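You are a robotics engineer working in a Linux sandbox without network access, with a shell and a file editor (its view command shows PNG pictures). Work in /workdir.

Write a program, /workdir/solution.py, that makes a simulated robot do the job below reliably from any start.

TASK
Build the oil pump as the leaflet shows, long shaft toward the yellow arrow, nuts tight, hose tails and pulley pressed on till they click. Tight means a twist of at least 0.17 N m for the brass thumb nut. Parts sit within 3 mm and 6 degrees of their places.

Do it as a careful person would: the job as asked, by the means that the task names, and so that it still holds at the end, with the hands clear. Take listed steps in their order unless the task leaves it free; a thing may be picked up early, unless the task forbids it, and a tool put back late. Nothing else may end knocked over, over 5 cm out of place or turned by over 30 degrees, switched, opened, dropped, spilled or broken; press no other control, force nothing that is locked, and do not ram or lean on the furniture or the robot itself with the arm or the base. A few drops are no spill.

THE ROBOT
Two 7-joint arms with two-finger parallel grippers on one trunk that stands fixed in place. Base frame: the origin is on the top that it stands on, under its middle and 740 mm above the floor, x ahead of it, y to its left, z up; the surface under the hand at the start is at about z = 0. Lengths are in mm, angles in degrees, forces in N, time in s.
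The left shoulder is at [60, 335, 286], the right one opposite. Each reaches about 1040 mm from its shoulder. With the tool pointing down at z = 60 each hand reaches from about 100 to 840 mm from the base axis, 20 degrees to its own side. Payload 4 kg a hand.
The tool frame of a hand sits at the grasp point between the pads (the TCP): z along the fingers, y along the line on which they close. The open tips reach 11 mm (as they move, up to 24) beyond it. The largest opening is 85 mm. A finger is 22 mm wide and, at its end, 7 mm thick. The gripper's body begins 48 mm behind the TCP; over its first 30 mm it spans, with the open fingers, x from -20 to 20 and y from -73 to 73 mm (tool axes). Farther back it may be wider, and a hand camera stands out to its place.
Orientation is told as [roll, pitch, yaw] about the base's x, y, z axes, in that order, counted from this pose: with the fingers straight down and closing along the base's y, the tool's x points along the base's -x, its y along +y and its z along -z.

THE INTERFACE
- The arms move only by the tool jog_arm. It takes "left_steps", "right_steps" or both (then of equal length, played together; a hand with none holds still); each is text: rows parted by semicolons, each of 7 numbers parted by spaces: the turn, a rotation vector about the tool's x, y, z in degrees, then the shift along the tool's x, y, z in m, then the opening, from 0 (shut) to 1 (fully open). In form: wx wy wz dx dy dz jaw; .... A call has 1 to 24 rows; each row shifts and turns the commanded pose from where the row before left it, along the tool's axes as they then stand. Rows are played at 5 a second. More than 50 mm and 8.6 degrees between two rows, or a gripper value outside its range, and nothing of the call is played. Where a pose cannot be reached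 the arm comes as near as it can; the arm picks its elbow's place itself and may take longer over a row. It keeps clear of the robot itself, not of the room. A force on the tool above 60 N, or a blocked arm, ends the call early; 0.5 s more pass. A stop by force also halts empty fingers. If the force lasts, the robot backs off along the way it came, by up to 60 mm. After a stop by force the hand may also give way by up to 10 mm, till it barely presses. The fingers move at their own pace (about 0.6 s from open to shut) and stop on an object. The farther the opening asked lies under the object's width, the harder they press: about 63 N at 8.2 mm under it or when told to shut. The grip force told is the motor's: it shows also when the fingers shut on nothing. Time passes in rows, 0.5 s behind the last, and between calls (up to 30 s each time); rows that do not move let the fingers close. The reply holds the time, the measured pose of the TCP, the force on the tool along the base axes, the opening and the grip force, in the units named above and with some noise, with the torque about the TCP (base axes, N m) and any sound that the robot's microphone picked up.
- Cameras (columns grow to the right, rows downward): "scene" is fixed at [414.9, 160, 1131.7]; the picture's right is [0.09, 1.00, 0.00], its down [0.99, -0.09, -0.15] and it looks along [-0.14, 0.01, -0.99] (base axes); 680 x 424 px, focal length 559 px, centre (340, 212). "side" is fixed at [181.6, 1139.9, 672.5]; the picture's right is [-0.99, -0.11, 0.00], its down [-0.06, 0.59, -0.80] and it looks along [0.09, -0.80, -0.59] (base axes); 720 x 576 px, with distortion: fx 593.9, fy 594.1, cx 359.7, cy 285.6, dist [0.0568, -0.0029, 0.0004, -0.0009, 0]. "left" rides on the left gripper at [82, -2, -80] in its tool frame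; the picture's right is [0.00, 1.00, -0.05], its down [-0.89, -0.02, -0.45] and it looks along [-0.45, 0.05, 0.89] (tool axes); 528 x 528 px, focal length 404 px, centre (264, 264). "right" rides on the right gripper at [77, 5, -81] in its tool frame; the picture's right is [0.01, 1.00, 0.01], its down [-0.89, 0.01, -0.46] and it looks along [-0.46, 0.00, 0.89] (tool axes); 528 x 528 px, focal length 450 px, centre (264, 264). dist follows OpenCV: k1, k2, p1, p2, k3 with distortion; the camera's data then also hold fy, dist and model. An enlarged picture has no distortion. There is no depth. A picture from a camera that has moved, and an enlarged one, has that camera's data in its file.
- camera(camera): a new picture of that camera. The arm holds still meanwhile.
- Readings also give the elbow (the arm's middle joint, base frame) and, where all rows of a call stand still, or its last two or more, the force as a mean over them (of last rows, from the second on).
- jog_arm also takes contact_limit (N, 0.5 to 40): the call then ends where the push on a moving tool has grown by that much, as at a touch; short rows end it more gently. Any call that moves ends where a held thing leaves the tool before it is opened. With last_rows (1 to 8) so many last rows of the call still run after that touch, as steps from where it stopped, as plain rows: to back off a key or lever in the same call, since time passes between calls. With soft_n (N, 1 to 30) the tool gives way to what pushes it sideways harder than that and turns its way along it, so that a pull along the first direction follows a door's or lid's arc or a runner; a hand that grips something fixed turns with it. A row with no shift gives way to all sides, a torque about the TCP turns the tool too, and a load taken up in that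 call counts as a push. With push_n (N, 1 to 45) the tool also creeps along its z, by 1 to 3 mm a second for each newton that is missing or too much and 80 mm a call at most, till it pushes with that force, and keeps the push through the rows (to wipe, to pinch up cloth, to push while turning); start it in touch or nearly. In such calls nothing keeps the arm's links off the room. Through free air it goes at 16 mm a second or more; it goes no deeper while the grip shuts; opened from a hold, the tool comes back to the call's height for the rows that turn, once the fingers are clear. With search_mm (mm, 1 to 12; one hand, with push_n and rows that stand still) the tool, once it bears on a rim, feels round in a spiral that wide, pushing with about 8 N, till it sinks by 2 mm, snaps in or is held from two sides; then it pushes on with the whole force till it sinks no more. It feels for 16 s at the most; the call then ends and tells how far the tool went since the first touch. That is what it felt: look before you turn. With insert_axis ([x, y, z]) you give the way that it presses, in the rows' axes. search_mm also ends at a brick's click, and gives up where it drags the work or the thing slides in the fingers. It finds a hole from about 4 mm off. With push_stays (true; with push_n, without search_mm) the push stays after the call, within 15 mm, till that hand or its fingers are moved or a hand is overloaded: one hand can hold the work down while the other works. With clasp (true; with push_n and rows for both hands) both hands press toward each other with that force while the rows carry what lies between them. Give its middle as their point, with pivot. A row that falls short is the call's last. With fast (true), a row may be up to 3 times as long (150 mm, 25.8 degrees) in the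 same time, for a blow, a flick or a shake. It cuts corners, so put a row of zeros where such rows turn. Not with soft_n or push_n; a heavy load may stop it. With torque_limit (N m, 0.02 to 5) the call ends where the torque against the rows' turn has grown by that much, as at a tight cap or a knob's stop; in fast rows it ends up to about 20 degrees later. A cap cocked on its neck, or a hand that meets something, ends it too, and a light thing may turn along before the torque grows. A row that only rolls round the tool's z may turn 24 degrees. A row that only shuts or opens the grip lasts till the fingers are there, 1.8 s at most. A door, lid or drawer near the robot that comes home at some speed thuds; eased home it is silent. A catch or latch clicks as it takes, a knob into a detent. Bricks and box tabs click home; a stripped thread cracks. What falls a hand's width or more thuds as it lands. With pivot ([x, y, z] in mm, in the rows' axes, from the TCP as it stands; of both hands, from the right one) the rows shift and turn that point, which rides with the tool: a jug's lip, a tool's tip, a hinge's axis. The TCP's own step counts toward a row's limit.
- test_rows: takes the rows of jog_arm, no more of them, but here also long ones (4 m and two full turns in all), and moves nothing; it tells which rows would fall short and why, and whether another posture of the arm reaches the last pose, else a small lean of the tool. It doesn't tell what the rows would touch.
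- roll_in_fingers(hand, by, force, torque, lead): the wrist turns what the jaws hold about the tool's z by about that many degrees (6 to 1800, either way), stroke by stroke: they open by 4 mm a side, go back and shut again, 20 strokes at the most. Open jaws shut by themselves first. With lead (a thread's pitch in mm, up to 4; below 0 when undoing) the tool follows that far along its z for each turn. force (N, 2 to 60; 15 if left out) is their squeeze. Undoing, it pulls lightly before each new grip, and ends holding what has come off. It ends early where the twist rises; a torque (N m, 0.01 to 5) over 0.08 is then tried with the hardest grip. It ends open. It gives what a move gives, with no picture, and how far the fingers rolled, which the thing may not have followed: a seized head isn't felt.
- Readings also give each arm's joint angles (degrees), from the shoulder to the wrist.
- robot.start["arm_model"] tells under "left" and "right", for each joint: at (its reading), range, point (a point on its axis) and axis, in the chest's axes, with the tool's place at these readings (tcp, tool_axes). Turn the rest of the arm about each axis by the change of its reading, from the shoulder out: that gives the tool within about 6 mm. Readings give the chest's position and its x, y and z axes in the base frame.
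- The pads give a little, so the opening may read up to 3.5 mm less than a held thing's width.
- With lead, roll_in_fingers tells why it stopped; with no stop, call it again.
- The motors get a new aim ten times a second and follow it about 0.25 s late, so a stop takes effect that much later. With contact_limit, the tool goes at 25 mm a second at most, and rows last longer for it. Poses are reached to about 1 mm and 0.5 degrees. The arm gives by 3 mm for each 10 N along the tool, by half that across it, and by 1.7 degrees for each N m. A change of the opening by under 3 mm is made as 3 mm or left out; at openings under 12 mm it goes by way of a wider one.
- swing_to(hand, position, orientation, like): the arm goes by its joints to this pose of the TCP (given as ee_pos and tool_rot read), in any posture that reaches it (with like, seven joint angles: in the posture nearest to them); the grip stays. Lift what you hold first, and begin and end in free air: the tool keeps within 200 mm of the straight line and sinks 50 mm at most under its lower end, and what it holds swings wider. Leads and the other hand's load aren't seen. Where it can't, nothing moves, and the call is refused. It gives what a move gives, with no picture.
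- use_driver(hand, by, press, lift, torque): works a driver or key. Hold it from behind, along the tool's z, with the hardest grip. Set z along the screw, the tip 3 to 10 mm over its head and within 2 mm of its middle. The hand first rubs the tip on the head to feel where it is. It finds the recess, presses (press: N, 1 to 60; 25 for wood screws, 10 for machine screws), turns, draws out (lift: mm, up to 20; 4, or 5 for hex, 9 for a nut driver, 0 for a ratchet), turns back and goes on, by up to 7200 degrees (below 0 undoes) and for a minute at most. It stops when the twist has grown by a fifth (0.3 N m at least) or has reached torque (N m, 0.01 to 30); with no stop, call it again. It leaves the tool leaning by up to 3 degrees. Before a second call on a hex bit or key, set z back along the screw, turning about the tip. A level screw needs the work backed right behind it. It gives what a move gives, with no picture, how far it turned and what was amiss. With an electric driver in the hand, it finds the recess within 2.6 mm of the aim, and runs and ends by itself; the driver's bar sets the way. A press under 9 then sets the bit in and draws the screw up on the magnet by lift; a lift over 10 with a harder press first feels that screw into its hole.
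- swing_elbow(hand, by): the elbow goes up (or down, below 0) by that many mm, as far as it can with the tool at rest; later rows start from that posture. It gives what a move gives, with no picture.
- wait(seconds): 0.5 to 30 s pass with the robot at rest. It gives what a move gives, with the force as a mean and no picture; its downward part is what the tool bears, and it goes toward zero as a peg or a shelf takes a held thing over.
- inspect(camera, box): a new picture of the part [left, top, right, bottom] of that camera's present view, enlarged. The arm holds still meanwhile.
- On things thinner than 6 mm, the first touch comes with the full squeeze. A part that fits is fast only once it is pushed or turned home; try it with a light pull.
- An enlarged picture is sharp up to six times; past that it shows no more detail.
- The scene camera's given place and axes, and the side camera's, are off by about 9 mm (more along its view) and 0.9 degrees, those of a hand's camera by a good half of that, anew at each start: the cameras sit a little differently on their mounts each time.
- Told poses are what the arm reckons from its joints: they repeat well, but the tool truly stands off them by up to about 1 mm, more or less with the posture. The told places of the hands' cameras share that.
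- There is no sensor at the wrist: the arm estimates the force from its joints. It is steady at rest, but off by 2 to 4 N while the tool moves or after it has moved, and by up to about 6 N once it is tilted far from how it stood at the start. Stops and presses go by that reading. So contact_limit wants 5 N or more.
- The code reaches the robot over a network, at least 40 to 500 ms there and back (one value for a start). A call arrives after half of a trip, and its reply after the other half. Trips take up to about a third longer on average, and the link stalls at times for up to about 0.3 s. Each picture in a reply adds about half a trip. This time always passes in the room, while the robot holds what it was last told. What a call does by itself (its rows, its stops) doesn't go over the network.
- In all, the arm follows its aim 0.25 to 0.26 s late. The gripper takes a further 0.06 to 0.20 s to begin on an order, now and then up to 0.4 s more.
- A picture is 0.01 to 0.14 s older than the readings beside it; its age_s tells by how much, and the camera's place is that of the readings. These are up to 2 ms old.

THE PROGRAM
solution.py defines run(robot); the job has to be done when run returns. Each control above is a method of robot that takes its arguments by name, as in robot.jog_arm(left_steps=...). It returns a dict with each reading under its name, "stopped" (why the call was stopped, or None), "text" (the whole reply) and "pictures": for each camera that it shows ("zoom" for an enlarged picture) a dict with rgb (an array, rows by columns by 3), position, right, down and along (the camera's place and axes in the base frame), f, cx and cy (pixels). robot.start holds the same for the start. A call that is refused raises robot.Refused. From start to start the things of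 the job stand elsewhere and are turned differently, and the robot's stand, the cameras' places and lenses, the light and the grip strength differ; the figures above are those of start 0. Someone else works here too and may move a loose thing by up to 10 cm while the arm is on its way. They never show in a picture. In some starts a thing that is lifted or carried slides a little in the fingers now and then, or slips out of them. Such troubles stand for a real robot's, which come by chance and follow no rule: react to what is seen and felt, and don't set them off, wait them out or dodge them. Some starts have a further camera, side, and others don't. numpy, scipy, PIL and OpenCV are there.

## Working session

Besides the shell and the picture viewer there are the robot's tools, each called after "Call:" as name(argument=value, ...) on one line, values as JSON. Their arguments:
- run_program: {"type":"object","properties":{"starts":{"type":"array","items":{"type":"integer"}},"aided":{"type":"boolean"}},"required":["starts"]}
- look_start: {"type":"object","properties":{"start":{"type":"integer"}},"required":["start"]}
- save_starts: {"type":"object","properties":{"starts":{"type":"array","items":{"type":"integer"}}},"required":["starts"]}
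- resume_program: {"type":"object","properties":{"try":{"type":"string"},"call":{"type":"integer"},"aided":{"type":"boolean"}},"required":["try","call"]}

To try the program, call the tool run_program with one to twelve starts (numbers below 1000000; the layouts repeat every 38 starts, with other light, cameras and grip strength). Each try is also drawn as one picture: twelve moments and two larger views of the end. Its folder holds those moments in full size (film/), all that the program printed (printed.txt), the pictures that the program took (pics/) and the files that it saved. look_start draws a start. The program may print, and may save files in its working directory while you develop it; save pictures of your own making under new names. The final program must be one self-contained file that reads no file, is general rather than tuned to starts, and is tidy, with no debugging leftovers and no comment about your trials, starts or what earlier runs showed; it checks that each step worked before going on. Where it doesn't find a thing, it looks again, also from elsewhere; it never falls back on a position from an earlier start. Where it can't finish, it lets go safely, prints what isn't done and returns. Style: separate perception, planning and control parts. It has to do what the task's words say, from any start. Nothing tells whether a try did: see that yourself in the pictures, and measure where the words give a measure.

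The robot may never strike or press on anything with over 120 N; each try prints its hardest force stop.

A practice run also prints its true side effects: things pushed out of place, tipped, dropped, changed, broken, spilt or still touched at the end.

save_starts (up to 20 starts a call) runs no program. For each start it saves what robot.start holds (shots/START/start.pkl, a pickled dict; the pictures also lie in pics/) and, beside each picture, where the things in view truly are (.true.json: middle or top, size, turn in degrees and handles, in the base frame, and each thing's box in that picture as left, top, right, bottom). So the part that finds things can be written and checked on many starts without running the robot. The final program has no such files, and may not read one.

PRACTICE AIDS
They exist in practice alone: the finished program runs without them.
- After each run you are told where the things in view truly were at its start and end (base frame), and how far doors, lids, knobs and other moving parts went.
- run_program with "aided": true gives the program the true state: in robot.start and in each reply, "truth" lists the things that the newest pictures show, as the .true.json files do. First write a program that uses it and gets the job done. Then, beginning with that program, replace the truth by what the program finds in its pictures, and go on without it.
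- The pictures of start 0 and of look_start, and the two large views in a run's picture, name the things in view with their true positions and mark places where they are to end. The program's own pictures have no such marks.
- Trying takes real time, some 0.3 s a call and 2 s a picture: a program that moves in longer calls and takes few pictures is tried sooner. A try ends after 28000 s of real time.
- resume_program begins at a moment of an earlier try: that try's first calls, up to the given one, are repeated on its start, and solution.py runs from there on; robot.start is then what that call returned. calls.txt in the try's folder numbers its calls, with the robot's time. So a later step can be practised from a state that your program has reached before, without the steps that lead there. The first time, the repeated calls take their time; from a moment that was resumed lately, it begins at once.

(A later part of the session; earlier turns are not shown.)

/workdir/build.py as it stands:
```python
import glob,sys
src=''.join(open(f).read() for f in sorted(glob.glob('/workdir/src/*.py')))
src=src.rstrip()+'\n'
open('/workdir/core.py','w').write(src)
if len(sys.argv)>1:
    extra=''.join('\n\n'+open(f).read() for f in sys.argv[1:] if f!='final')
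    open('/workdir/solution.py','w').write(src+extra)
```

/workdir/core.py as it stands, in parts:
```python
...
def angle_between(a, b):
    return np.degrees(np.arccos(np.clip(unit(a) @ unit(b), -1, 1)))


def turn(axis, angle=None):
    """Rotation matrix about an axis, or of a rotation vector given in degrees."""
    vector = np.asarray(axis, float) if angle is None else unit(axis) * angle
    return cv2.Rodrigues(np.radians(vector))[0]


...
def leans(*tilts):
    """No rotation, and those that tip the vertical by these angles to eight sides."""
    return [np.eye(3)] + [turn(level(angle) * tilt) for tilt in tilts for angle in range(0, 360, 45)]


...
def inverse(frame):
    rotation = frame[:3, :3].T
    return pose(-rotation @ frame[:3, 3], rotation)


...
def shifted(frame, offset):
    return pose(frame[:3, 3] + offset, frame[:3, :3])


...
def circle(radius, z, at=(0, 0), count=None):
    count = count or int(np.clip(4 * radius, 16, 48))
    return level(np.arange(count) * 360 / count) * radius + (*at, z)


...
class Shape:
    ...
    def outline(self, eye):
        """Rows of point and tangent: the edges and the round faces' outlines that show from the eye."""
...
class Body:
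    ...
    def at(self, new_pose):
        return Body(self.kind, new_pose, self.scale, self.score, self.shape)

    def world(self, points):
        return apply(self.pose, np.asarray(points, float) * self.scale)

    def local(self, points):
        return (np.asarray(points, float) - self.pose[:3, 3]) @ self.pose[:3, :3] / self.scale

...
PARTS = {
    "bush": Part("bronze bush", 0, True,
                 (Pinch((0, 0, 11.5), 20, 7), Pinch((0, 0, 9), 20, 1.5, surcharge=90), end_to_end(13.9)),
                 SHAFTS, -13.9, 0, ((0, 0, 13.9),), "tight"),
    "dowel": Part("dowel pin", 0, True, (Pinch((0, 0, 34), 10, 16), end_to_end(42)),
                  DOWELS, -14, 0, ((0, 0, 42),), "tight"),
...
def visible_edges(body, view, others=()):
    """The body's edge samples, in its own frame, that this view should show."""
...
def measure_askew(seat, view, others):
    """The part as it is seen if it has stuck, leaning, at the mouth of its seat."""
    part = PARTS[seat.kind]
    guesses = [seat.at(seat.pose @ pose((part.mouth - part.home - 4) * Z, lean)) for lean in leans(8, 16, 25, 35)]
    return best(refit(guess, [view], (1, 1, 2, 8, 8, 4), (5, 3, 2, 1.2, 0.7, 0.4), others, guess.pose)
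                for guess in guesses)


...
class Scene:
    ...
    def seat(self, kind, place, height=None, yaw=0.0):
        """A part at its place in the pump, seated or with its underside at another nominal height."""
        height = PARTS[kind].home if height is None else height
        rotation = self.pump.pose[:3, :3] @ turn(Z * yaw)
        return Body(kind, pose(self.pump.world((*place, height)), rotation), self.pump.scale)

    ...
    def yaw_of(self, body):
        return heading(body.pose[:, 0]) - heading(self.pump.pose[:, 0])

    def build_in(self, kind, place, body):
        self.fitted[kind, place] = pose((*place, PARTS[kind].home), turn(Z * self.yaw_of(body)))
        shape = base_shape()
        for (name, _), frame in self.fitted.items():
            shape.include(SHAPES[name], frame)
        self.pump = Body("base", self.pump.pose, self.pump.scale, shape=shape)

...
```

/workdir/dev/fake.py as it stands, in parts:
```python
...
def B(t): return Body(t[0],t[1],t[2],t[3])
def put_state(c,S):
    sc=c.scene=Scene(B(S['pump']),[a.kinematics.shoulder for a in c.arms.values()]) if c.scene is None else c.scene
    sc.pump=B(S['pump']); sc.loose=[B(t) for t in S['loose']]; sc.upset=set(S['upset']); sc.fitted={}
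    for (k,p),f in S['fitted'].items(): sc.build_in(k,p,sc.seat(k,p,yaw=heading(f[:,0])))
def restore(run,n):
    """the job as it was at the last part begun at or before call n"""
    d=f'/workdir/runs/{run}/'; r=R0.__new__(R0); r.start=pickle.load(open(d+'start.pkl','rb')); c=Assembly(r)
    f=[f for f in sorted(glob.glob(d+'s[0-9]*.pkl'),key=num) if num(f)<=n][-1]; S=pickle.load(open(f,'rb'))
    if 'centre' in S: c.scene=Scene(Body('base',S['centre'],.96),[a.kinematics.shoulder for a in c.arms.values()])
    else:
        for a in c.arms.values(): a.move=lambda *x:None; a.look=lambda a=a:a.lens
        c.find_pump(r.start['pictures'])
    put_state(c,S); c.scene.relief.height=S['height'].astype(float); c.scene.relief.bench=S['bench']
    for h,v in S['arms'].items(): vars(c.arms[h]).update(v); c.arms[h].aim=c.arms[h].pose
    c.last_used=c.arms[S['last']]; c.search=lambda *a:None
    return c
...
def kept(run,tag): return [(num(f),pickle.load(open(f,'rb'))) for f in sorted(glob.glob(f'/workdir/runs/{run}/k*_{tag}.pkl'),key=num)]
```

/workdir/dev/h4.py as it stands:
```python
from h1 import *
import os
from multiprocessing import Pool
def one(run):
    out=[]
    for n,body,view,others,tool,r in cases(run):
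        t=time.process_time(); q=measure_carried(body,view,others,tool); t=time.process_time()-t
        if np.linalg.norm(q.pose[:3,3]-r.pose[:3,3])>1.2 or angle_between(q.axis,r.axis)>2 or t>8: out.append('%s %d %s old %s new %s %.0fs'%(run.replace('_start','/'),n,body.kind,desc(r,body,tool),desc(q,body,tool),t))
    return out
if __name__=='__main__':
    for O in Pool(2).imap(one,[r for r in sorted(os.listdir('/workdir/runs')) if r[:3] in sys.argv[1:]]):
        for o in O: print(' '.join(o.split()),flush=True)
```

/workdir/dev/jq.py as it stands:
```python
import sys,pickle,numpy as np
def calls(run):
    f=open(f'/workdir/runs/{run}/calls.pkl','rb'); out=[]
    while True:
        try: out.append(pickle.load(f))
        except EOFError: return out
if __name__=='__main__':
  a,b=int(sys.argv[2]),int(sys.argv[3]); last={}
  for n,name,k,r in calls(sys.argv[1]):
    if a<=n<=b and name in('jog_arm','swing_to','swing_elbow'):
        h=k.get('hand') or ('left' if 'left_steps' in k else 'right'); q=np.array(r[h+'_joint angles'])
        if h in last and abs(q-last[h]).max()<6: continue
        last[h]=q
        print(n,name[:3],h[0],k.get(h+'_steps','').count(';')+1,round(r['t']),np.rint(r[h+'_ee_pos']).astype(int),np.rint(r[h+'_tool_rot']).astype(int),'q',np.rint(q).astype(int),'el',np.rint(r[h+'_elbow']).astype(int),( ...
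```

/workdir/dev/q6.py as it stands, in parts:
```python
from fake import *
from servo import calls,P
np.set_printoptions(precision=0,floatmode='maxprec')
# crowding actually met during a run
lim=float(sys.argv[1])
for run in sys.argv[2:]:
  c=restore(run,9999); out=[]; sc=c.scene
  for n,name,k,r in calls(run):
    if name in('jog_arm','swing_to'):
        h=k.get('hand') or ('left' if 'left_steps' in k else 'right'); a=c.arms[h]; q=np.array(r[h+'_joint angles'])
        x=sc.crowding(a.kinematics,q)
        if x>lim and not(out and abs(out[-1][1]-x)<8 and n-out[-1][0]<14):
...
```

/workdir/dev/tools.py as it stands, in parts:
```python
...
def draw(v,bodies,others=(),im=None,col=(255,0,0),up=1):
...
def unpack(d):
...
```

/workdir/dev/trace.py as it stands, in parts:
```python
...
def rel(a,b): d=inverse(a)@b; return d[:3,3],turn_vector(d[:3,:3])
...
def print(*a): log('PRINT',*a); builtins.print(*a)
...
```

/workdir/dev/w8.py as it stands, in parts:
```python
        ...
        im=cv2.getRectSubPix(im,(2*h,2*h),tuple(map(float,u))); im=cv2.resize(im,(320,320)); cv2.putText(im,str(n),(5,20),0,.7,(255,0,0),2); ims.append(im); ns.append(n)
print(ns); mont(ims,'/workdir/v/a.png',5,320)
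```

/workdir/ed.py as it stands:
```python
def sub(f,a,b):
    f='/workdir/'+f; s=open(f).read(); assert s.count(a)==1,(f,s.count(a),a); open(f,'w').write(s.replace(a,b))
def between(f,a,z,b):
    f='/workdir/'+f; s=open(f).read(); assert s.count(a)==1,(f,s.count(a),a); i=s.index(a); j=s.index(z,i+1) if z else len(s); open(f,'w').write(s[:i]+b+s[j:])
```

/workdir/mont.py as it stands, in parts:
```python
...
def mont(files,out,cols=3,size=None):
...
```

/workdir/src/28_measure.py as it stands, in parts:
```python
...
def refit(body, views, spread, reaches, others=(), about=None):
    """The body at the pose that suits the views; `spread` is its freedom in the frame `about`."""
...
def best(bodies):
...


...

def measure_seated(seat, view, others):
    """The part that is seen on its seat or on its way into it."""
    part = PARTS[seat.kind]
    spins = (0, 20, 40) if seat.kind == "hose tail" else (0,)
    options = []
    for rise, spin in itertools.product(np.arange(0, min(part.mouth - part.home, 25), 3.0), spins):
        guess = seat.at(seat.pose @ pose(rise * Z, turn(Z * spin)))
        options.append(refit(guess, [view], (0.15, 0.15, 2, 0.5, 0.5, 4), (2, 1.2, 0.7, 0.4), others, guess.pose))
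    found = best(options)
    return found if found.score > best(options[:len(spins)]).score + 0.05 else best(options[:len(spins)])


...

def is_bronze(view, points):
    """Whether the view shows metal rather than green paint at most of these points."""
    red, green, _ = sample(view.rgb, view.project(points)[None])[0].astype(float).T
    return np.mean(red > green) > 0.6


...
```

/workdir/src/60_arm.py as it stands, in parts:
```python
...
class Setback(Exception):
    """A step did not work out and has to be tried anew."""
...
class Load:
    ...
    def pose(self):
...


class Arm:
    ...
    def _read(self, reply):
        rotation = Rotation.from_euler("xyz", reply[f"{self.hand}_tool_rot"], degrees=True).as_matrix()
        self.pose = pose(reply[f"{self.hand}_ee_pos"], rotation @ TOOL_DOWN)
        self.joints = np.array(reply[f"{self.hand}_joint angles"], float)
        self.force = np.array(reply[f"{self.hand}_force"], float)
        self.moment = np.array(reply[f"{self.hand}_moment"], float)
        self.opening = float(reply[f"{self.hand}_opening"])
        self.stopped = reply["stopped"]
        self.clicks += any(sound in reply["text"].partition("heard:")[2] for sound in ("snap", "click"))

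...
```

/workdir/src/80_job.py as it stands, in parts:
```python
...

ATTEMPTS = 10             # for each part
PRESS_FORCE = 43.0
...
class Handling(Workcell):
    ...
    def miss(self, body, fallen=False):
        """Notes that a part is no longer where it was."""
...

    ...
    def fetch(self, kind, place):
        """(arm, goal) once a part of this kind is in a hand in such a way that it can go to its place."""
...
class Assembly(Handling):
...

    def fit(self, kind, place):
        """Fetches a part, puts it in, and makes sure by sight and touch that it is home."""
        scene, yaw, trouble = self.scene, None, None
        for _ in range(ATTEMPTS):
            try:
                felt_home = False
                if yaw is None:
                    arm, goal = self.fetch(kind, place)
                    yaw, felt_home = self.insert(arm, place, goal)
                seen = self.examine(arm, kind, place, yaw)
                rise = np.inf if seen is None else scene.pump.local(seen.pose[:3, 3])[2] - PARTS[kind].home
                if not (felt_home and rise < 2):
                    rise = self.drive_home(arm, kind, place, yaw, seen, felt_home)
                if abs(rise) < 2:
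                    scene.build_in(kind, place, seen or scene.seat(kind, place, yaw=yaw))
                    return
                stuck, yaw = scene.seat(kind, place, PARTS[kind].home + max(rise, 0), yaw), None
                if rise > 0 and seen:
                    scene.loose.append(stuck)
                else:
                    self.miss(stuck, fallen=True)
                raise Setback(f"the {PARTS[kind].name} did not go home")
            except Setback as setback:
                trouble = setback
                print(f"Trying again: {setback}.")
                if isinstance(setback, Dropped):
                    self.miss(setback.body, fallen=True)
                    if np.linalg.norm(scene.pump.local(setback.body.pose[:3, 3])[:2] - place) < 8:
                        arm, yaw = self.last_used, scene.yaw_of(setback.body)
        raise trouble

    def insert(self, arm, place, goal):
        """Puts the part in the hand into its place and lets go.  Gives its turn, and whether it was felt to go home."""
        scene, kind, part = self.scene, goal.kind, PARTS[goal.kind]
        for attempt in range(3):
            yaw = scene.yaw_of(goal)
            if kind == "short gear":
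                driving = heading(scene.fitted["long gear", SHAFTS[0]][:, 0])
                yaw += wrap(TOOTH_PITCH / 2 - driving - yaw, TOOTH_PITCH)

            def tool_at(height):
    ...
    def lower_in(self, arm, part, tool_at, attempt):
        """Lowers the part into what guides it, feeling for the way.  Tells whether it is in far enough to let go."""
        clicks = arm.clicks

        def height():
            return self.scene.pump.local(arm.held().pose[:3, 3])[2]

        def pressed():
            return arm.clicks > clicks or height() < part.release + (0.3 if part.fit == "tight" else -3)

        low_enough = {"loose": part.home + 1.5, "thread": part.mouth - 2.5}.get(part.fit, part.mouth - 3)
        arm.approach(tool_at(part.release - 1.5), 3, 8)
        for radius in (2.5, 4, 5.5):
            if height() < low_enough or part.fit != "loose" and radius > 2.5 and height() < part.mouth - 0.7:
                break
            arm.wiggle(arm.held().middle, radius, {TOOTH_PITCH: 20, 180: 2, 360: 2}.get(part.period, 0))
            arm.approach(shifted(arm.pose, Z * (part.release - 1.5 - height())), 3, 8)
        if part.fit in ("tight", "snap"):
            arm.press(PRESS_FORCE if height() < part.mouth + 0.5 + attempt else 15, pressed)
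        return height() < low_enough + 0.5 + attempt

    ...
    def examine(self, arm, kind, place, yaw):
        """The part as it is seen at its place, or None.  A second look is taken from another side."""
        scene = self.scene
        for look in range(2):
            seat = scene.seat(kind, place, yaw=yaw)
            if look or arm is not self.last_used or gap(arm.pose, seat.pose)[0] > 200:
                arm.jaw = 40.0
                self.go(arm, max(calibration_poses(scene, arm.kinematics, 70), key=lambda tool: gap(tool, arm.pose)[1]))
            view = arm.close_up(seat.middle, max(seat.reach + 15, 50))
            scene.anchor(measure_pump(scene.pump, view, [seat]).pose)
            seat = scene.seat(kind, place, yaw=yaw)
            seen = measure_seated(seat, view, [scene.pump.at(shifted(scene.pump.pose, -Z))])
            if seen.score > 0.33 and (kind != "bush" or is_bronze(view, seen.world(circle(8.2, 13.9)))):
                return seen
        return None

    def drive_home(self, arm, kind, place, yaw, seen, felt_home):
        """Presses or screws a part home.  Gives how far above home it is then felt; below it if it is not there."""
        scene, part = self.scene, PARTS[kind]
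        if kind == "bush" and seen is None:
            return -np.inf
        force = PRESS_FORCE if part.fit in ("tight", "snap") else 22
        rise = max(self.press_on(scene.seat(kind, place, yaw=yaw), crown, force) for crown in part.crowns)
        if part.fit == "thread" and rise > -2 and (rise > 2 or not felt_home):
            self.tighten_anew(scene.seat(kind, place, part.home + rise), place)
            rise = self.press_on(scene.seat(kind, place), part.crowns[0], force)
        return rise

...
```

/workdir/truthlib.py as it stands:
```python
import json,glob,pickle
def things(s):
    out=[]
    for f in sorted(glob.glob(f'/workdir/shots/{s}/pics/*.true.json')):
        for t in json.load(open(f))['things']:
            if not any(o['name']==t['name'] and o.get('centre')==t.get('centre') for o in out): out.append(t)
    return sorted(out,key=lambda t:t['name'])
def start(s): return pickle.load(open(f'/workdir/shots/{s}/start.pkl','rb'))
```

```bash
cd /workdir/dev; tail -n +2 /tmp/bash_jobs.1000/f8750af0c613/stdout | sed -e 's/\[.*\] by//' -e 's/start//' -e 's/ nut//' -e 's/ base//' | awk '{t=$NF+0; if (t>40 || /drag|STUCK|LOOP/) print; else n++} END{print n" other ok"}'; export OMP_NUM_THREADS=1; timeout 560 python3 h4.py 019 024 020
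```

```text
1006 25 180  1: w15>90(383) w24>0(97) seat(15) 48s
1028 4 180  1: w15>90(381) w24>0(111) seat(17) 61s
1048 24 63  2: drag w24>0(124) seat(18) 12s
1050 19 180  2: w15>90(409) w23>0(109) seat(20) 41s
1072 34 180  2: w16>180(876) w25>90(327) w25>0(95) seat(15) 118s
1092 36 63  2: drag drag drag drag w24>63(325) w24>0(68) seat(16) 39s
1093 34 90  2: w16>90(265) w25>0(96) seat(15) 47s
1094 24 180  2: w15>90(362) w24>0(106) seat(15) 45s
1116 3 180  2: w15>90(503) w25>0(182) seat(19) 84s
1136 25 63  2: drag w24>0(171) seat(15) 17s
1137 34 90  2: w16>90(265) w25>0(96) seat(15) 50s
1138 19 180  2: w15>90(375) w23>0(109) seat(20) 44s
1158 24 63  2: drag w24>63(347) w24>0(81) seat(19) 21s
1159 19 90  1: w15>90(303) w23>0(109) seat(20) 41s
1160 19 180  2: w15>90(330) w23>0(113) seat(20) 48s
1181 34 90  2: w25>90(262) w25>0(95) seat(15) 45s
1182 25 180  2: w15>90(372) w24>0(97) seat(15) 50s
1202 24 63  2: drag w24>0(137) seat(18) 15s
1203 36 90  2: w20>90(314) w24>0(97) seat(15) 43s
1204 24 180  2: w15>90(360) w24>0(113) seat(15) 46s
1226 2 180  2: w15>90(599) w24>0(199) seat(16) 54s
1247 34 90  2: w21>90(312) w25>0(96) seat(15) 42s
1268 34 63  2: drag drag w21>63(412) w25>0(68) seat(15) 38s
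1269 18 90  2: w15>90(365) w24>0(98) seat(15) 41s
1270 3 180  2: w15>90(479) w25>0(182) seat(19) 85s
1291 18 90  1: w15>90(288) w24>0(97) seat(15) 44s
1292 4 180  2: w15>90(396) w24>0(107) seat(17) 55s
29 other ok
019/11 138 dowel old [0. 0.2 0. ] [ 0.1 0. -0. ] 0.56 new [ 1.4 -0.4 -1.6] [-0.3 -1. -0.1] 0.67 0s
019/2 154 dowel old [-1. 0.3 2. ] [-0.3 1. 0.1] 0.66 new [0. 0.3 0.6] [-0.7 0.3 0.1] 0.70 0s
019/25 247 cover old [ 0.2 -0.5 0.2] [-0.1 -0. -0.1] 0.49 new [ 0.2 -0.5 0.2] [-0.1 -0. -0.1] 0.49 10s
019/3 138 dowel old [ 1.6 -0.2 -1.1] [-0.1 0.5 -0. ] 0.63 new [0.3 0. 0.5] [ 0.8 1.7 -0. ] 0.71 0s
019/3 262 cover old [-0.2 -0.3 -0.2] [ 0. -0. -0.2] 0.49 new [-0.2 -0.3 -0.2] [ 0. -0. -0.2] 0.49 10s
019/31 171 dowel old [ 0.1 -0.3 -0.4] [ 0.2 0.9 -1.7] 0.74 new [ 1. -0.5 -1.6] [ 0. -0.2 -0.1] 0.76 0s
019/5 123 dowel old [ 1.5 0.6 -1.5] [0.4 0.3 0. ] 0.70 new [0.2 0.8 0.2] [ 0.9 1.4 -0.1] 0.75 0s
019/5 273 cover old [-0.1 -0.3 -0.2] [ 0.3 -0.2 -3.8] 0.51 new [-0.1 -0.3 -0.2] [ 0.3 -0.2 -3.8] 0.51 10s
020/46 203 dowel old [-2.8 0.4 -2.4] [ 0.3 9.4 -1.4] 0.61 new [ 5.7 -0.2 -11.8] [-0.1 0. -0.1] 0.82 0s
020/47 207 dowel old [ 1.1 -0.3 -1.1] [ 0.1 0.4 -0.9] 0.70 new [ 0.3 -0.2 0.3] [ 0.3 1.2 -0.1] 0.68 0s
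020/47 340 long gear old [-1.6 -0.1 1.2] [ 0.3 -2. -0.5] 0.40 new [0. 0.3 0.4] [ 2.6 -0.4 -1.4] 0.50 8s
020/47 378 long gear old [-0.3 -0.4 1.3] [ 0. -0.2 0.5] 0.61 new [ 0.3 -0.7 0.2] [ 4.4 -0.2 3. ] 0.65 1s
020/47 677 nut old [ 5.7 -0.6 -1.4] [-0. 4.1 -0.1] 0.80 new [ 4.6 -0.4 0.1] [-0. 3.9 -0. ] 0.78 0s
020/50 565 dowel old [-7.1 -1. 2.1] [-0.3 16. 1.6] 0.60 new [ 6.3 -0.4 -12. ] [-0.2 -0.2 -0.3] 0.77 0s
024/52 129 dowel old [ 2.1 -0.2 -1.9] [ 0.1 -0.2 -0.9] 0.73 new [ 1. -0.2 -0.3] [ 0.1 1. -0.7] 0.70 0s
024/52 162 dowel old [-2.6 -0.3 3.9] [0.1 1.8 1. ] 0.68 new [ 0.1 -0.1 0.4] [0.5 1.3 0.1] 0.66 0s
024/53 103 bush old [-1.3 -0.1 1.9] [ 0. -0.2 -0.2] 0.90 new [-0. -0.2 -0. ] [ 0.1 0. -0.1] 0.80 0s
024/54 78 bush old [-0.1 -0.1 2.5] [ 0.1 0.4 -1.3] 0.92 new [ 0.6 -0.2 1.5] [ 0.4 1.1 -0.2] 0.92 0s
024/54 120 dowel old [ 0.9 -0.2 -0.8] [ 0. 0.4 -0.1] 0.70 new [ 0. -0.1 0. ] [-0. 0. 0.] 0.62 0s
024/55 166 dowel old [-1.7 0.2 2.2] [-0.3 1.6 0.1] 0.69 new [-0. 0.2 -0. ] [0.1 0. 0. ] 0.61 0s
024/55 200 dowel old [-2.1 -0.5 2.5] [-0.2 1.8 0.4] 0.72 new [-0.3 -0.5 -0.1] [0.1 0. 0. ] 0.62 0s
024/55 964 cover old [-0.1 -0.3 2.4] [-0.5 -0.2 -2.5] 0.52 new [ 0. -0.4 2.2] [-0.9 -0.1 -2.6] 0.53 10s
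024/58 199 dowel old [ 1.5 -0.6 -1.5] [-0.3 0.6 -0. ] 0.68 new [ 0.2 -0.7 0.2] [-0.5 1.4 -0. ] 0.73 0s
024/60 138 dowel old [-1.5 0.4 1.2] [-0.3 25. 1.3] 0.73 new [-0.2 0.1 -0.1] [-0.2 -0. 0.1] 0.51 0s
024/61 257 cover old [ 2.4 -0.3 -1.2] [-1. -1.2 -3.8] 0.51 new [ 2.4 -0.3 -1.2] [-1. -1.2 -3.8] 0.51 10s
024/66 160 dowel old [ 1.5 0.5 -1.6] [ 0.1 -0.5 -0.6] 0.83 new [0.1 0.6 0.1] [ 0. -0. -0.] 0.74 0s
024/75 128 dowel old [ 1.3 -0.5 -0.7] [-0.2 0.4 0. ] 0.89 new [ 0.3 -0.5 0.2] [-0.1 -0. -0. ] 0.80 0s
```

```bash
cd /workdir/dev; export OMP_NUM_THREADS=1; cat > h5.py <<'E'
from fake import *
import os
ims=[]
for run in sorted(os.listdir('/workdir/runs')):
    if run[:3] not in ('019','020','024'): continue
    for n,d in kept(run,'seat'):
        b,r=B(d['b']),B(d['r'])
        if r.score<0.5:
            c=restore(run,n); put_state(c,d); p=c.scene.pump
            v=unpack(d['view']); o=[p.at(shifted(p.pose,-Z))]; t=time.process_time(); a=measure_askew(b,v,o); rel=inverse(b.pose)@a.pose
            print(run,n,b.kind,'%.2f'%r.score,'askew %.2f'%a.score,rel[:3,3].round(1),'%.0f deg %.1fs'%(angle_between(a.axis,Z),time.process_time()-t)); ims.append(draw(v,[a],o))
mont(ims[:15],'/workdir/v/a.png',5,320)
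E
python3 h5.py
```

```text
019_start11 279 cover 0.48 askew 0.13 [ 0.3  0.2 49.5] 30 deg 1.4s
019_start3 270 cover 0.49 askew 0.10 [ 0.2 -0.2 49.1] 37 deg 1.4s
019_start5 280 cover 0.49 askew 0.09 [-0.3 -0.1 48.6] 37 deg 1.4s
020_start46 218 dowel 0.42 askew 0.36 [-0.  -0.  10.6] 2 deg 0.3s
020_start46 382 dowel 0.45 askew 0.85 [-0.5  0.1  8.9] 40 deg 0.2s
020_start46 1852 hose tail 0.47 askew 0.41 [-0.6  0.3  7.9] 32 deg 0.7s
020_start47 469 cover 0.48 askew 0.09 [ 0.   1.1 49.1] 41 deg 1.4s
020_start50 581 dowel 0.07 askew 0.28 [-0.1 -0.2  9.9] 8 deg 0.3s
020_start50 583 dowel 0.13 askew 0.26 [-0.   0.1  9.8] 27 deg 0.3s
024_start52 273 cover 0.47 askew 0.09 [ 0.2  0.2 48.6] 34 deg 1.8s
024_start54 294 nut 0.03 askew 0.16 [0.7 0.4 6.5] 36 deg 0.4s
024_start54 298 nut 0.06 askew 0.15 [ 0.7 -0.2  6.4] 36 deg 0.5s
024_start60 154 dowel 0.14 askew 0.88 [-0.4  0.6 10.9] 28 deg 0.3s
024_start60 159 dowel 0.20 askew 0.80 [-0.9  1.1  9.6] 29 deg 0.2s
024_start60 232 dowel 0.33 askew 0.77 [0.4 0.2 9.6] 34 deg 0.2s
024_start60 322 dowel 0.48 askew 0.77 [ 0.5 -0.1  9.8] 38 deg 0.3s
```

View /workdir/v/a.png

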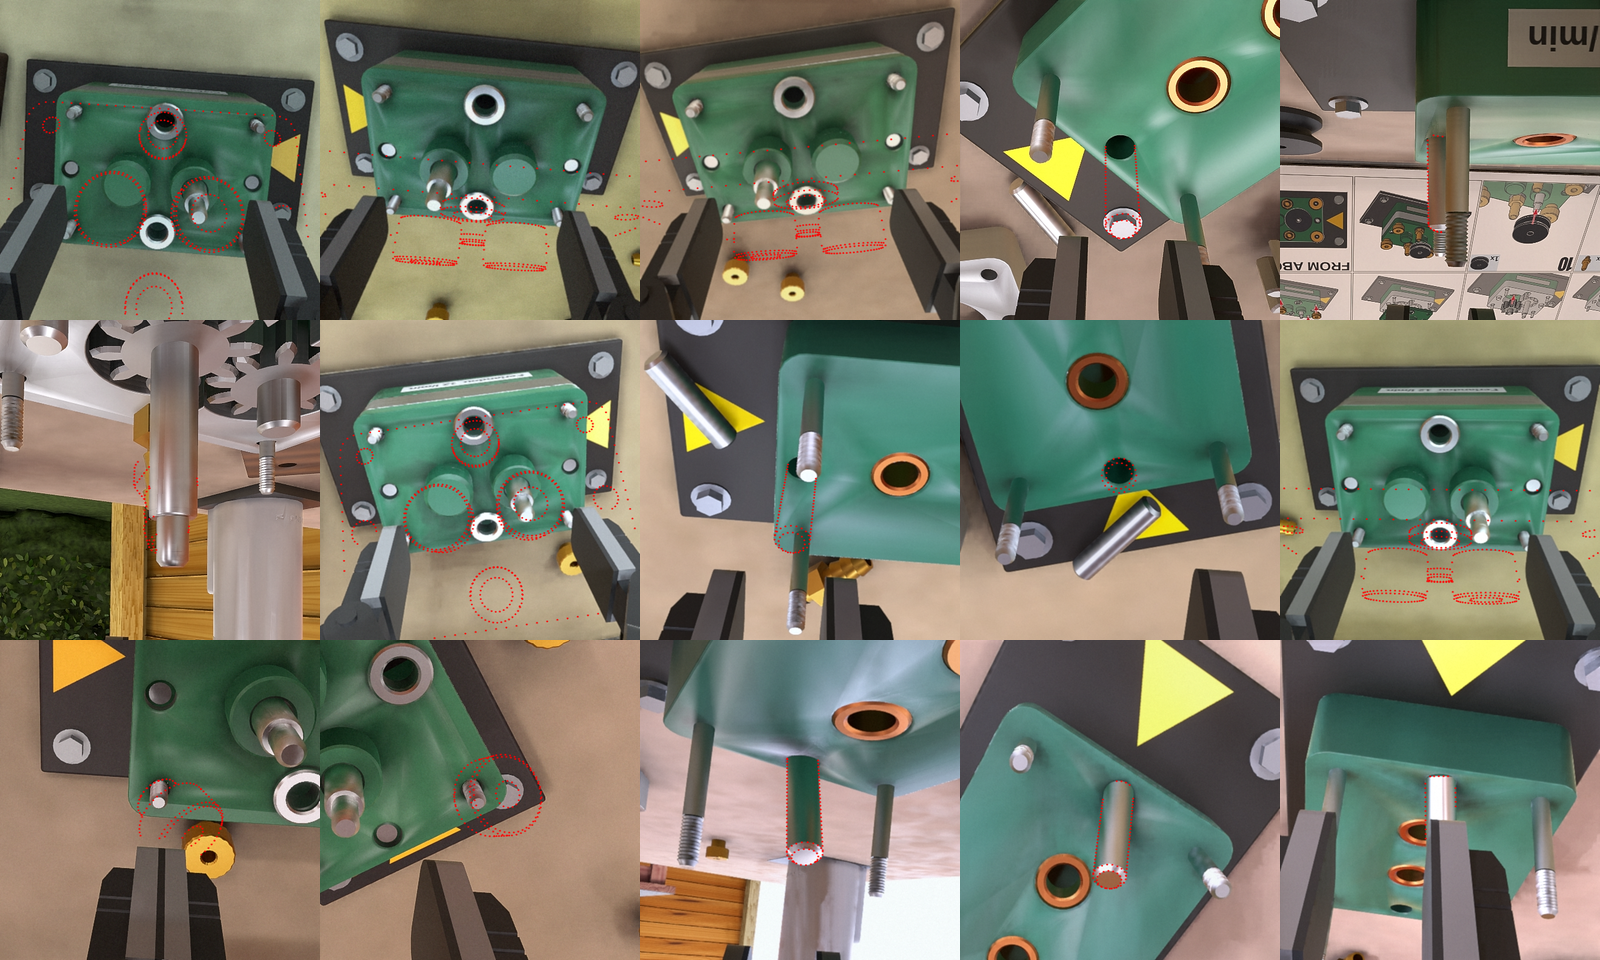

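```bash
cd /workdir; grep -n "measure_askew\|measure_carried\|surplus\|unsunk" src/*.py | cut -c1-140; cd dev; export OMP_NUM_THREADS=1; cat > h6.py <<'E'
from fake import *
import os,collections
S=collections.defaultdict(list)
for run in sorted(os.listdir('/workdir/runs')):
    if run[:3] not in ('020','024'): continue
    c=restore(run,9999)
    for n,d in kept(run,'seat'):
        b,r=B(d['b']),B(d['r']); put_state(c,d); p=c.scene.pump
        v=unpack(d['view']); o=[p.at(shifted(p.pose,-Z))]
        S[b.kind].append((len(visible_edges(r,v,o)),round(r.score,2),run[2]+'/'+run[9:]+'#%d'%n))
        if r.score<.5 and b.kind!='cover':
            a=measure_askew(b,v,o); print(run,n,b.kind,'%.2f'%a.score,len(visible_edges(a,v,o)),len(a.shape.outline(a.local(v.eye))))
for k,v in S.items(): v.sort(); print(k,len(v),'median',v[len(v)//2][0],v[:5])
E
python3 h6.py
```

```text
src/28_measure.py:128:        unsunk = view.at_height(view.project(top), top[2] + BLOCK_SOCKET * body.scale) - top
src/28_measure.py:129:        found = best([found, measure_loose(found.at(shifted(found.pose, unsunk)), [view], others)])
src/28_measure.py:143:def measure_carried(body, view, others, tool):
src/28_measure.py:182:def measure_askew(seat, view, others):
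src/30_detect.py:122:                surplus = sum(other.kind == body.kind for other in scene.loose) > scene.lacks(body.kind)
src/30_detect.py:123:                consider(body, 6, 0.05 + body.lead - 0.25 * surplus)
src/80_job.py:113:        seen = measure_carried(body, view, [self.scene.pump, arm.fingers()], arm.pose)
020_start46 218 dowel 0.36 88 99
020_start46 382 dowel 0.85 37 103
020_start46 1852 hose tail 0.41 62 210
020_start50 581 dowel 0.28 82 98
020_start50 583 dowel 0.26 36 97
024_start54 294 nut 0.16 126 171
024_start54 298 nut 0.15 153 153
024_start60 154 dowel 0.88 86 97
024_start60 159 dowel 0.80 89 99
024_start60 232 dowel 0.77 23 97
024_start60 322 dowel 0.77 85 99
bush 32 median 106 [(96, 0.85, '4/58#142'), (97, 0.8, '0/50#134'), (98, 0.88, '4/53#111'), (104, 0.85, '4/65#155'), (104, 0.91, '4/58#113')]
dowel 38 median 74 [(32, 0.45, '0/46#382'), (47, 0.2, '4/60#159'), (54, 0.33, '4/60#232'), (61, 0.48, '4/60#322'), (62, 0.14, '4/60#154')]
case 16 median 230 [(202, 0.87, '4/60#542'), (218, 0.85, '4/52#208'), (223, 0.79, '0/47#309'), (223, 0.83, '4/75#226'), (224, 0.77, '4/64#199')]
long gear 16 median 282 [(192, 0.92, '0/46#467'), (242, 0.82, '4/75#248'), (246, 0.68, '0/50#960'), (259, 0.78, '0/44#516'), (261, 0.78, '0/47#386')]
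short gear 16 median 221 [(164, 0.84, '4/52#247'), (187, 0.79, '0/47#426'), (192, 0.82, '0/50#995'), (192, 0.85, '0/44#556'), (200, 0.91, '0/46#508')]
cover 15 median 636 [(630, 0.59, '4/59#256'), (632, 0.48, '0/47#469'), (632, 0.5, '4/75#288'), (632, 0.52, '4/55#971'), (633, 0.58, '4/53#248')]
nut 61 median 148 [(124, 0.03, '4/54#294'), (147, 0.64, '4/75#488'), (147, 0.72, '0/47#862'), (147, 0.81, '4/55#1229'), (147, 0.81, '4/61#402')]
hose tail 29 median 178 [(28, 0.58, '4/58#613'), (79, 0.47, '0/46#1852'), (103, 0.67, '4/55#1274'), (112, 0.7, '4/64#614'), (137, 0.76, '0/50#1608')]
pulley 15 median 141 [(137, 0.74, '4/53#654'), (139, 0.57, '4/60#1003'), (139, 0.67, '0/44#1296'), (140, 0.69, '4/61#625'), (140, 0.71, '0/47#1046')]
```

```bash
cd /workdir; python3 - <<'E'
from ed import *
between('src/28_measure.py','def measure_seated(','def is_bronze(','''def measure_askew(seat, view, others):
    """The part as it is seen if it has stuck, leaning, at the mouth of its seat."""
    part = PARTS[seat.kind]
    guesses = [seat.at(seat.pose @ pose((part.mouth - part.home - 4) * Z, lean)) for lean in leans(8, 16, 25, 35)]
    return best(refit(guess, [view], (1, 1, 2, 8, 8, 4), (5, 3, 2, 1.2, 0.7, 0.4), others, guess.pose)
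                for guess in guesses)


def measure_seated(seat, view, others):
    """The part that is seen on its seat or on its way into it."""
    part = PARTS[seat.kind]
    spins = (0, 20, 40) if seat.kind == "hose tail" else (0,)
    options = []
    for rise, spin in itertools.product(np.arange(0, min(part.mouth - part.home, 25), 3.0), spins):
        guess = seat.at(seat.pose @ pose(rise * Z, turn(Z * spin)))
        found = refit(guess, [view], (0.15, 0.15, 2, 0.5, 0.5, 4), (2, 1.2, 0.7, 0.4), others, guess.pose)
        options.append((found.score - 0.05 * (rise > 0), found))
    if max(map(rating, options)) < 0.55:
        askew = measure_askew(seat, view, others)
        options.append((askew.score - 0.15 if askew.score > 0.55 else -1.0, askew))
    return max(options, key=rating)[1]


''')
sub('src/80_job.py','''            seat = scene.seat(kind, place, yaw=yaw)
            seen = measure_seated(seat, view, [scene.pump.at(shifted(scene.pump.pose, -Z))])
            if seen.score > 0.33 and (kind != "bush" or is_bronze(view, seen.world(circle(8.2, 13.9)))):
                return seen
''','''            others = [scene.pump.at(shifted(scene.pump.pose, -Z))]
            seen = measure_seated(scene.seat(kind, place, yaw=yaw), view, others)
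            if (seen.score > 0.33 and (look or len(visible_edges(seen, view, others)) > 55)
                    and (kind != "bush" or is_bronze(view, seen.world(circle(8.2, 13.9))))):
                return seen
''')
between('src/80_job.py','    def fit(self, kind, place):','    def insert(','''    def fit(self, kind, place):
        """Fetches a part and puts it in, as often as it takes."""
        scene, yaw, trouble = self.scene, None, None
        for _ in range(ATTEMPTS):
            try:
                felt_home = False
                if yaw is None:
                    arm, goal = self.fetch(kind, place)
                    yaw, felt_home = self.insert(arm, place, goal)
                if self.make_sure(arm, kind, place, yaw, felt_home):
                    return
                yaw = None
                raise Setback(f"the {PARTS[kind].name} did not go home")
            except Setback as setback:
                trouble = setback
                print(f"Trying again: {setback}.")
                if isinstance(setback, Dropped):
                    self.miss(setback.body, fallen=True)
                    if np.linalg.norm(scene.pump.local(setback.body.pose[:3, 3])[:2] - place) < 8:
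                        arm, yaw = self.last_used, scene.yaw_of(setback.body)
        raise trouble

    def make_sure(self, arm, kind, place, yaw, felt_home):
        """Tells by sight and touch whether the part is home, after driving it there if need be."""
        scene, home = self.scene, PARTS[kind].home
        seen = self.examine(arm, kind, place, yaw)
        if seen and angle_between(seen.axis, Z) > 7:
            scene.loose.append(seen)
            return False
        rise = np.inf if seen is None else scene.pump.local(seen.pose[:3, 3])[2] - home
        if not (felt_home and rise < 2):
            rise = self.drive_home(arm, kind, place, yaw, seen, felt_home)
        if abs(rise) < 2:
            scene.build_in(kind, place, seen or scene.seat(kind, place, yaw=yaw))
        elif rise > 0 and seen:
            scene.loose.append(scene.seat(kind, place, home + rise, yaw))
        else:
            self.miss(scene.seat(kind, place), fallen=True)
        return abs(rise) < 2

''')
sub('src/80_job.py','''        low_enough = {"loose": part.home + 1.5, "thread": part.mouth - 2.5}.get(part.fit, part.mouth - 3)
''','''        low_enough = {"loose": part.home + 1.5, "tight": (part.mouth + part.release) / 2,
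                      "snap": part.mouth - 3, "thread": part.mouth - 2.5}[part.fit]
''')
sub('src/80_job.py','ATTEMPTS = 10 ','ATTEMPTS = 14 ')
sub('src/80_job.py','def drive_home(self, arm, kind,','def drive_home(self, kind,')
sub('src/80_job.py','self.drive_home(arm, kind,','self.drive_home(kind,')
sub('src/60_arm.py','''        self.moment = np.array(reply[f"{self.hand}_moment"], float)
''','')
E
sed -n '/def lower_in/,/def run_down/p' src/80_job.py; cd dev; export OMP_NUM_THREADS=1; cat audit.py | head -40
```

```text
    def lower_in(self, arm, part, tool_at, attempt):
        """Lowers the part into what guides it, feeling for the way.  Tells whether it is in far enough to let go."""
        clicks = arm.clicks

        def height():
            return self.scene.pump.local(arm.held().pose[:3, 3])[2]

        def pressed():
            return arm.clicks > clicks or height() < part.release + (0.3 if part.fit == "tight" else -3)

        low_enough = {"loose": part.home + 1.5, "tight": (part.mouth + part.release) / 2,
                      "snap": part.mouth - 3, "thread": part.mouth - 2.5}[part.fit]
        arm.approach(tool_at(part.release - 1.5), 3, 8)
        for radius in (2.5, 4, 5.5):
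            if height() < low_enough or part.fit != "loose" and radius > 2.5 and height() < part.mouth - 0.7:
                break
            arm.wiggle(arm.held().middle, radius, {TOOTH_PITCH: 20, 180: 2, 360: 2}.get(part.period, 0))
            arm.approach(shifted(arm.pose, Z * (part.release - 1.5 - height())), 3, 8)
        if part.fit in ("tight", "snap"):
            arm.press(PRESS_FORCE if height() < part.mouth + 0.5 + attempt else 15, pressed)
        return height() < low_enough + 0.5 + attempt

    def run_down(self, arm, place):
from jq import *
import re
for run in sys.argv[1:]:
    C=calls(run); odd=[]; nuts=[]; cur=''; q3=0; Fm=0; snaps=0
    L=open(f'/workdir/runs/{run}/log.txt').read()
    marks={int(a):b for a,b in re.findall(r'#(\d+) ===== (\w+)',L)}
    for n,name,k,r in C:
        if n-1 in marks and cur: nuts.append(cur); cur=''
        if name not in('jog_arm','swing_to'): continue
        h=k.get('hand') or ('left' if 'left_steps' in k else 'right'); s=r['stopped'] or ''
        F=np.linalg.norm(r[h+'_force']); M=np.linalg.norm(r[h+'_moment']); Fm=max(Fm,F); q3=max(q3,abs(r[h+'_joint angles'][2])); snaps+='snap' in r['text'].partition('heard:')[2]
        R=np.array([[float(x) for x in w.split()] for w in k[h+'_steps'].split(';')]) if name=='jog_arm' else np.ones((9,7))
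        if 'torque_limit' in k:
            slow=abs(R[0,2])<2.1; cur+=('T%.2f'%k['torque_limit'] if s else 'x') if slow else 's' if s else '.'
        elif s and 'as was asked' not in s: odd.append((n,s[:70]))
        if 'out of reach' in r['text']: odd.append((n,r['text'].split('out of reach')[1][35:130].split('\n')[0]))
        if np.abs(R[:,3:6]).sum()>0.03 and 'contact_limit' not in k and len(R)!=24 and (F>7.5 or M>1.0): odd.append((n,'F%.0f M%.1f'%(F,M)))
        for w in ('crack','lean','block'):
            if w in r['text']: odd.append((n,w))
    print(run,'calls',n,'Fmax %.0f q3 %.0f snaps %d'%(Fm,q3,snaps),'nuts',nuts)
    print('   odd',odd)
    print('  ',' | '.join(re.sub(r'\s+',' ',x) for x in re.findall(r'#\d+ (?:REFUSED.{0,40}|lowered False.*|PRINT Try.*|PRINT Stop.*|HOOK|put down)',L)).replace('PRINT Trying again: the ',''))
    print('   felt',re.findall(r'felt rise (-?\d+\.?\d?)',L),'low',[(int(a),b,float(c)) for a,b,c in re.findall(r'#(\d+) (held True|seated|recognise|pump).*score (.*)',L) if float(c)<.42])
```

```bash
cd /workdir; python3 - <<'E'
from ed import *
sub('src/80_job.py','''        low_enough = {"loose": part.home + 1.5, "tight": (part.mouth + part.release) / 2,
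                      "snap": part.mouth - 3, "thread": part.mouth - 2.5}[part.fit]
''','''        low_enough = {"loose": part.home + 1.5, "thread": part.mouth - 2.5}.get(part.fit, part.mouth - 3)
''')
sub('src/80_job.py','''        return height() < low_enough + 0.5 + attempt
''','''        if part.fit == "tight":
            low_enough = (part.mouth + part.release) / 2
        return height() < low_enough + 0.5 + attempt
''')
E
python3 build.py; cd dev; export OMP_NUM_THREADS=1; python3 audit.py $(cd ../runs; ls -d 024*) | cut -c1-330; python3 q6.py 25 $(cd ../runs; ls -d 024*) | cut -c1-300
```

```text
024_start52 calls 671 Fmax 48 q3 45 snaps 3 nuts ['.........sT0.28T0.28', '.........sT0.28T0.28', '.........sT0.28T0.28', '.........sT0.28T0.28']
   odd []
   #254 pump cover had been mistaken. | #482 put down | #557 put down | #595 put down
   felt ['-0.2', '-0.2', '-0.1', '-0.3', '0.2'] low []
024_start53 calls 657 Fmax 36 q3 57 snaps 3 nuts ['.........sT0.28T0.28', '.........sT0.28T0.28', '...........sT0.28T0.28', '............sT0.28T0.28']
   odd []
   #380 put down | #464 put down | #553 put down | #593 put down
   felt ['0.8', '-0.2', '0.1', '0.2'] low []
024_start54 calls 667 Fmax 30 q3 39 snaps 0 nuts ['..........sT0.28T0.28', '.............sT0.28T0.28', '..........sT0.28T0.28']
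   odd [(184, 'stopped in row 5 (right hand): the held thing left the tool; the comma'), (292, 'stopped in row 11 (left hand): the held thing left the tool; the comma'), (319, 'stopped in row 4 (right hand): the held thing left the tool; the comma')]
   #185 gear case slipped out of the fingers. | #293 brass thumb nut slipped out of the fingers. | #302 brass thumb nut did not go home. | #320 brass thumb nut slipped out of the fingers. | #333 brass thumb nut had been mistaken. | #405 brass thumb nut had been mistaken. | #415 put down | #511 put down | #531 put down | #547 put
   felt ['-0.1', '-0.1', '-0.0', '0.1', '-2.7'] low [(294, 'seated', 0.035), (298, 'seated', 0.061)]
024_start55 calls 1348 Fmax 45 q3 38 snaps 3 nuts ['.........sT0.28T0.28', '.........sT0.28T0.28', '.........sT0.28T0.28', '.........sT0.28T0.28']
   odd [(268, 'F8 M0.2'), (269, 'stopped (left hand): the held thing left the tool; the commanded pose '), (520, " row 14 (row 14: the arm would meet the robot's body; short by 5.0 mm and 1.0 degrees)"), (963, 'F10 M0.3')]
   #270 long shaft gear slipped out of the fingers. | #402 PRINT Trying again: no long shaft gear was found. | #495 PRINT Trying again: no long shaft gear was found. | #593 PRINT Trying again: no long shaft gear was found. | #698 PRINT Trying again: no long shaft gear was found. | #788 PRINT Trying again: no long shaft gear was 
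   felt ['-0.0', '-0.0', '-0.1', '-0.0', '0.2'] low []
024_start58 calls 690 Fmax 44 q3 68 snaps 3 nuts ['......sx....sT0.28T0.28', '..........sT0.28T0.28', '..........sT0.28T0.28', '...........sT0.28T0.28']
   odd []
   #623 put down
   felt ['-0.3', '-0.2', '-0.3', '-0.0', '0.2'] low [(603, 'pump', 0.402), (678, 'pump', 0.389)]
024_start59 calls 647 Fmax 34 q3 39 snaps 3 nuts ['.........sT0.28T0.28', '...........sT0.28T0.28', '..........sT0.28T0.28', '.........sT0.28T0.28']
   odd [(541, 'stopped in row 13 (left hand): the held thing left the tool; the comma')]
   #106 bronze bush was not gripped. | #464 put down | #540 put down | #542 hose tail slipped out of the fingers. | #584 put down
   felt ['-0.5', '0.2', '0.0', '0.2'] low [(565, 'pump', 0.365)]
024_start60 calls 1004 Fmax 47 q3 52 snaps 3 nuts ['...........sT0.28xsT0.28T0.28', '...........sT0.28T0.28', '...........sT0.28T0.28', '...........sT0.28T0.28']
   odd []
   #163 dowel pin did not go home. | #179 dowel pin was not gripped. | #236 dowel pin did not go home. | #253 dowel pin was not gripped. | #262 dowel pin was not where it had been. | #326 dowel pin did not go home. | #366 put down | #388 dowel pin was not gripped. | #428 put down | #485 put down | #951 put down
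   felt ['-0.1', '0.6', '-3.1', '-2.6', '-2.6', '-0.2', '-0.3'] low [(154, 'seated', 0.141), (159, 'seated', 0.197), (174, 'recognise', 0.337), (232, 'seated', 0.334), (249, 'recognise', 0.272), (262, 'recognise', 0.145)]
024_start61 calls 626 Fmax 29 q3 38 snaps 3 nuts ['........sT0.28T0.28', '........sT0.28T0.28', '........sT0.28T0.28', '.........sT0.28T0.28']
   odd [(573, 'stopped in row 12 (left hand): the held thing left the tool; the comma')]
   #335 brass thumb nut was not gripped. | #471 put down | #572 put down | #574 hose tail slipped out of the fingers.
   felt ['-0.3', '-0.1', '-0.2', '-0.5'] low []
024_start64 calls 660 Fmax 45 q3 38 snaps 3 nuts ['...........sxsT0.28T0.28', '...........sT0.28T0.28', '...........sT0.28T0.28', '..............sT0.28T0.28']
   odd []
   #414 put down | #502 put down
   felt ['-0.1', '0.0', '-0.0', '-0.4'] low []
024_start65 calls 734 Fmax 34 q3 38 snaps 3 nuts ['..........sT0.28T0.28', '..........sT0.28T0.28', '..........sT0.28T0.28', '..........sT0.28T0.28']
   odd []
   #386 brass thumb nut was not gripped. | #667 put down
   felt ['-0.3', '-0.2', '-0.2', '0.2', '0.4'] low []
024_start66 calls 641 Fmax 32 q3 39 snaps 3 nuts ['.......sx..sT0.28T0.28', '.........sT0.28T0.28', '.........sT0.28T0.28', '.........sT0.28T0.28']
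   odd [(242, 'F8 M0.3'), (548, 'F5 M1.0')]
   #526 put down | #570 REFUSED swing_to it found no way there; nothing | #577 put down
   felt ['0.0', '-0.3', '-0.0', '-0.2'] low []
024_start75 calls 801 Fmax 34 q3 58 snaps 3 nuts ['...........sT0.28T0.28', '...........sT0.28T0.28', '...........sT0.28T0.28', '............sT0.28T0.28']
   odd [(384, 'stopped in row 15 (left hand): the held thing left the tool; the comma')]
   #144 lowered False [51.81 -0.65 2.01] | #370 put down | #385 brass thumb nut slipped out of the fingers. | #398 brass thumb nut had been mistaken. | #405 put down | #495 put down | #589 put down | #606 put down | #705 put down | #745 put down
   felt ['0.0', '-0.1', '-0.0', '-0.3'] low []
024_start52 592 jog r 37 sph 26 [ 400. -447.   60.] relief [ 401. -465.   19.] [ -0. -24. -86.]
024_start55 910 jog l 29 sph 26 [ 98. -59.  73.] mast [ 94. -48.  29.] [  0. -15. 110.]
024_start60 850 jog l 27 sph 26 [474. -15.  77.] relief [474. -15.  33.] [  -0.    0. -135.]
024_start64 615 jog l 30 sph 23 [446.  12. 223.] relief [419. -56.  91.] [ 0. 36. 68.]
```

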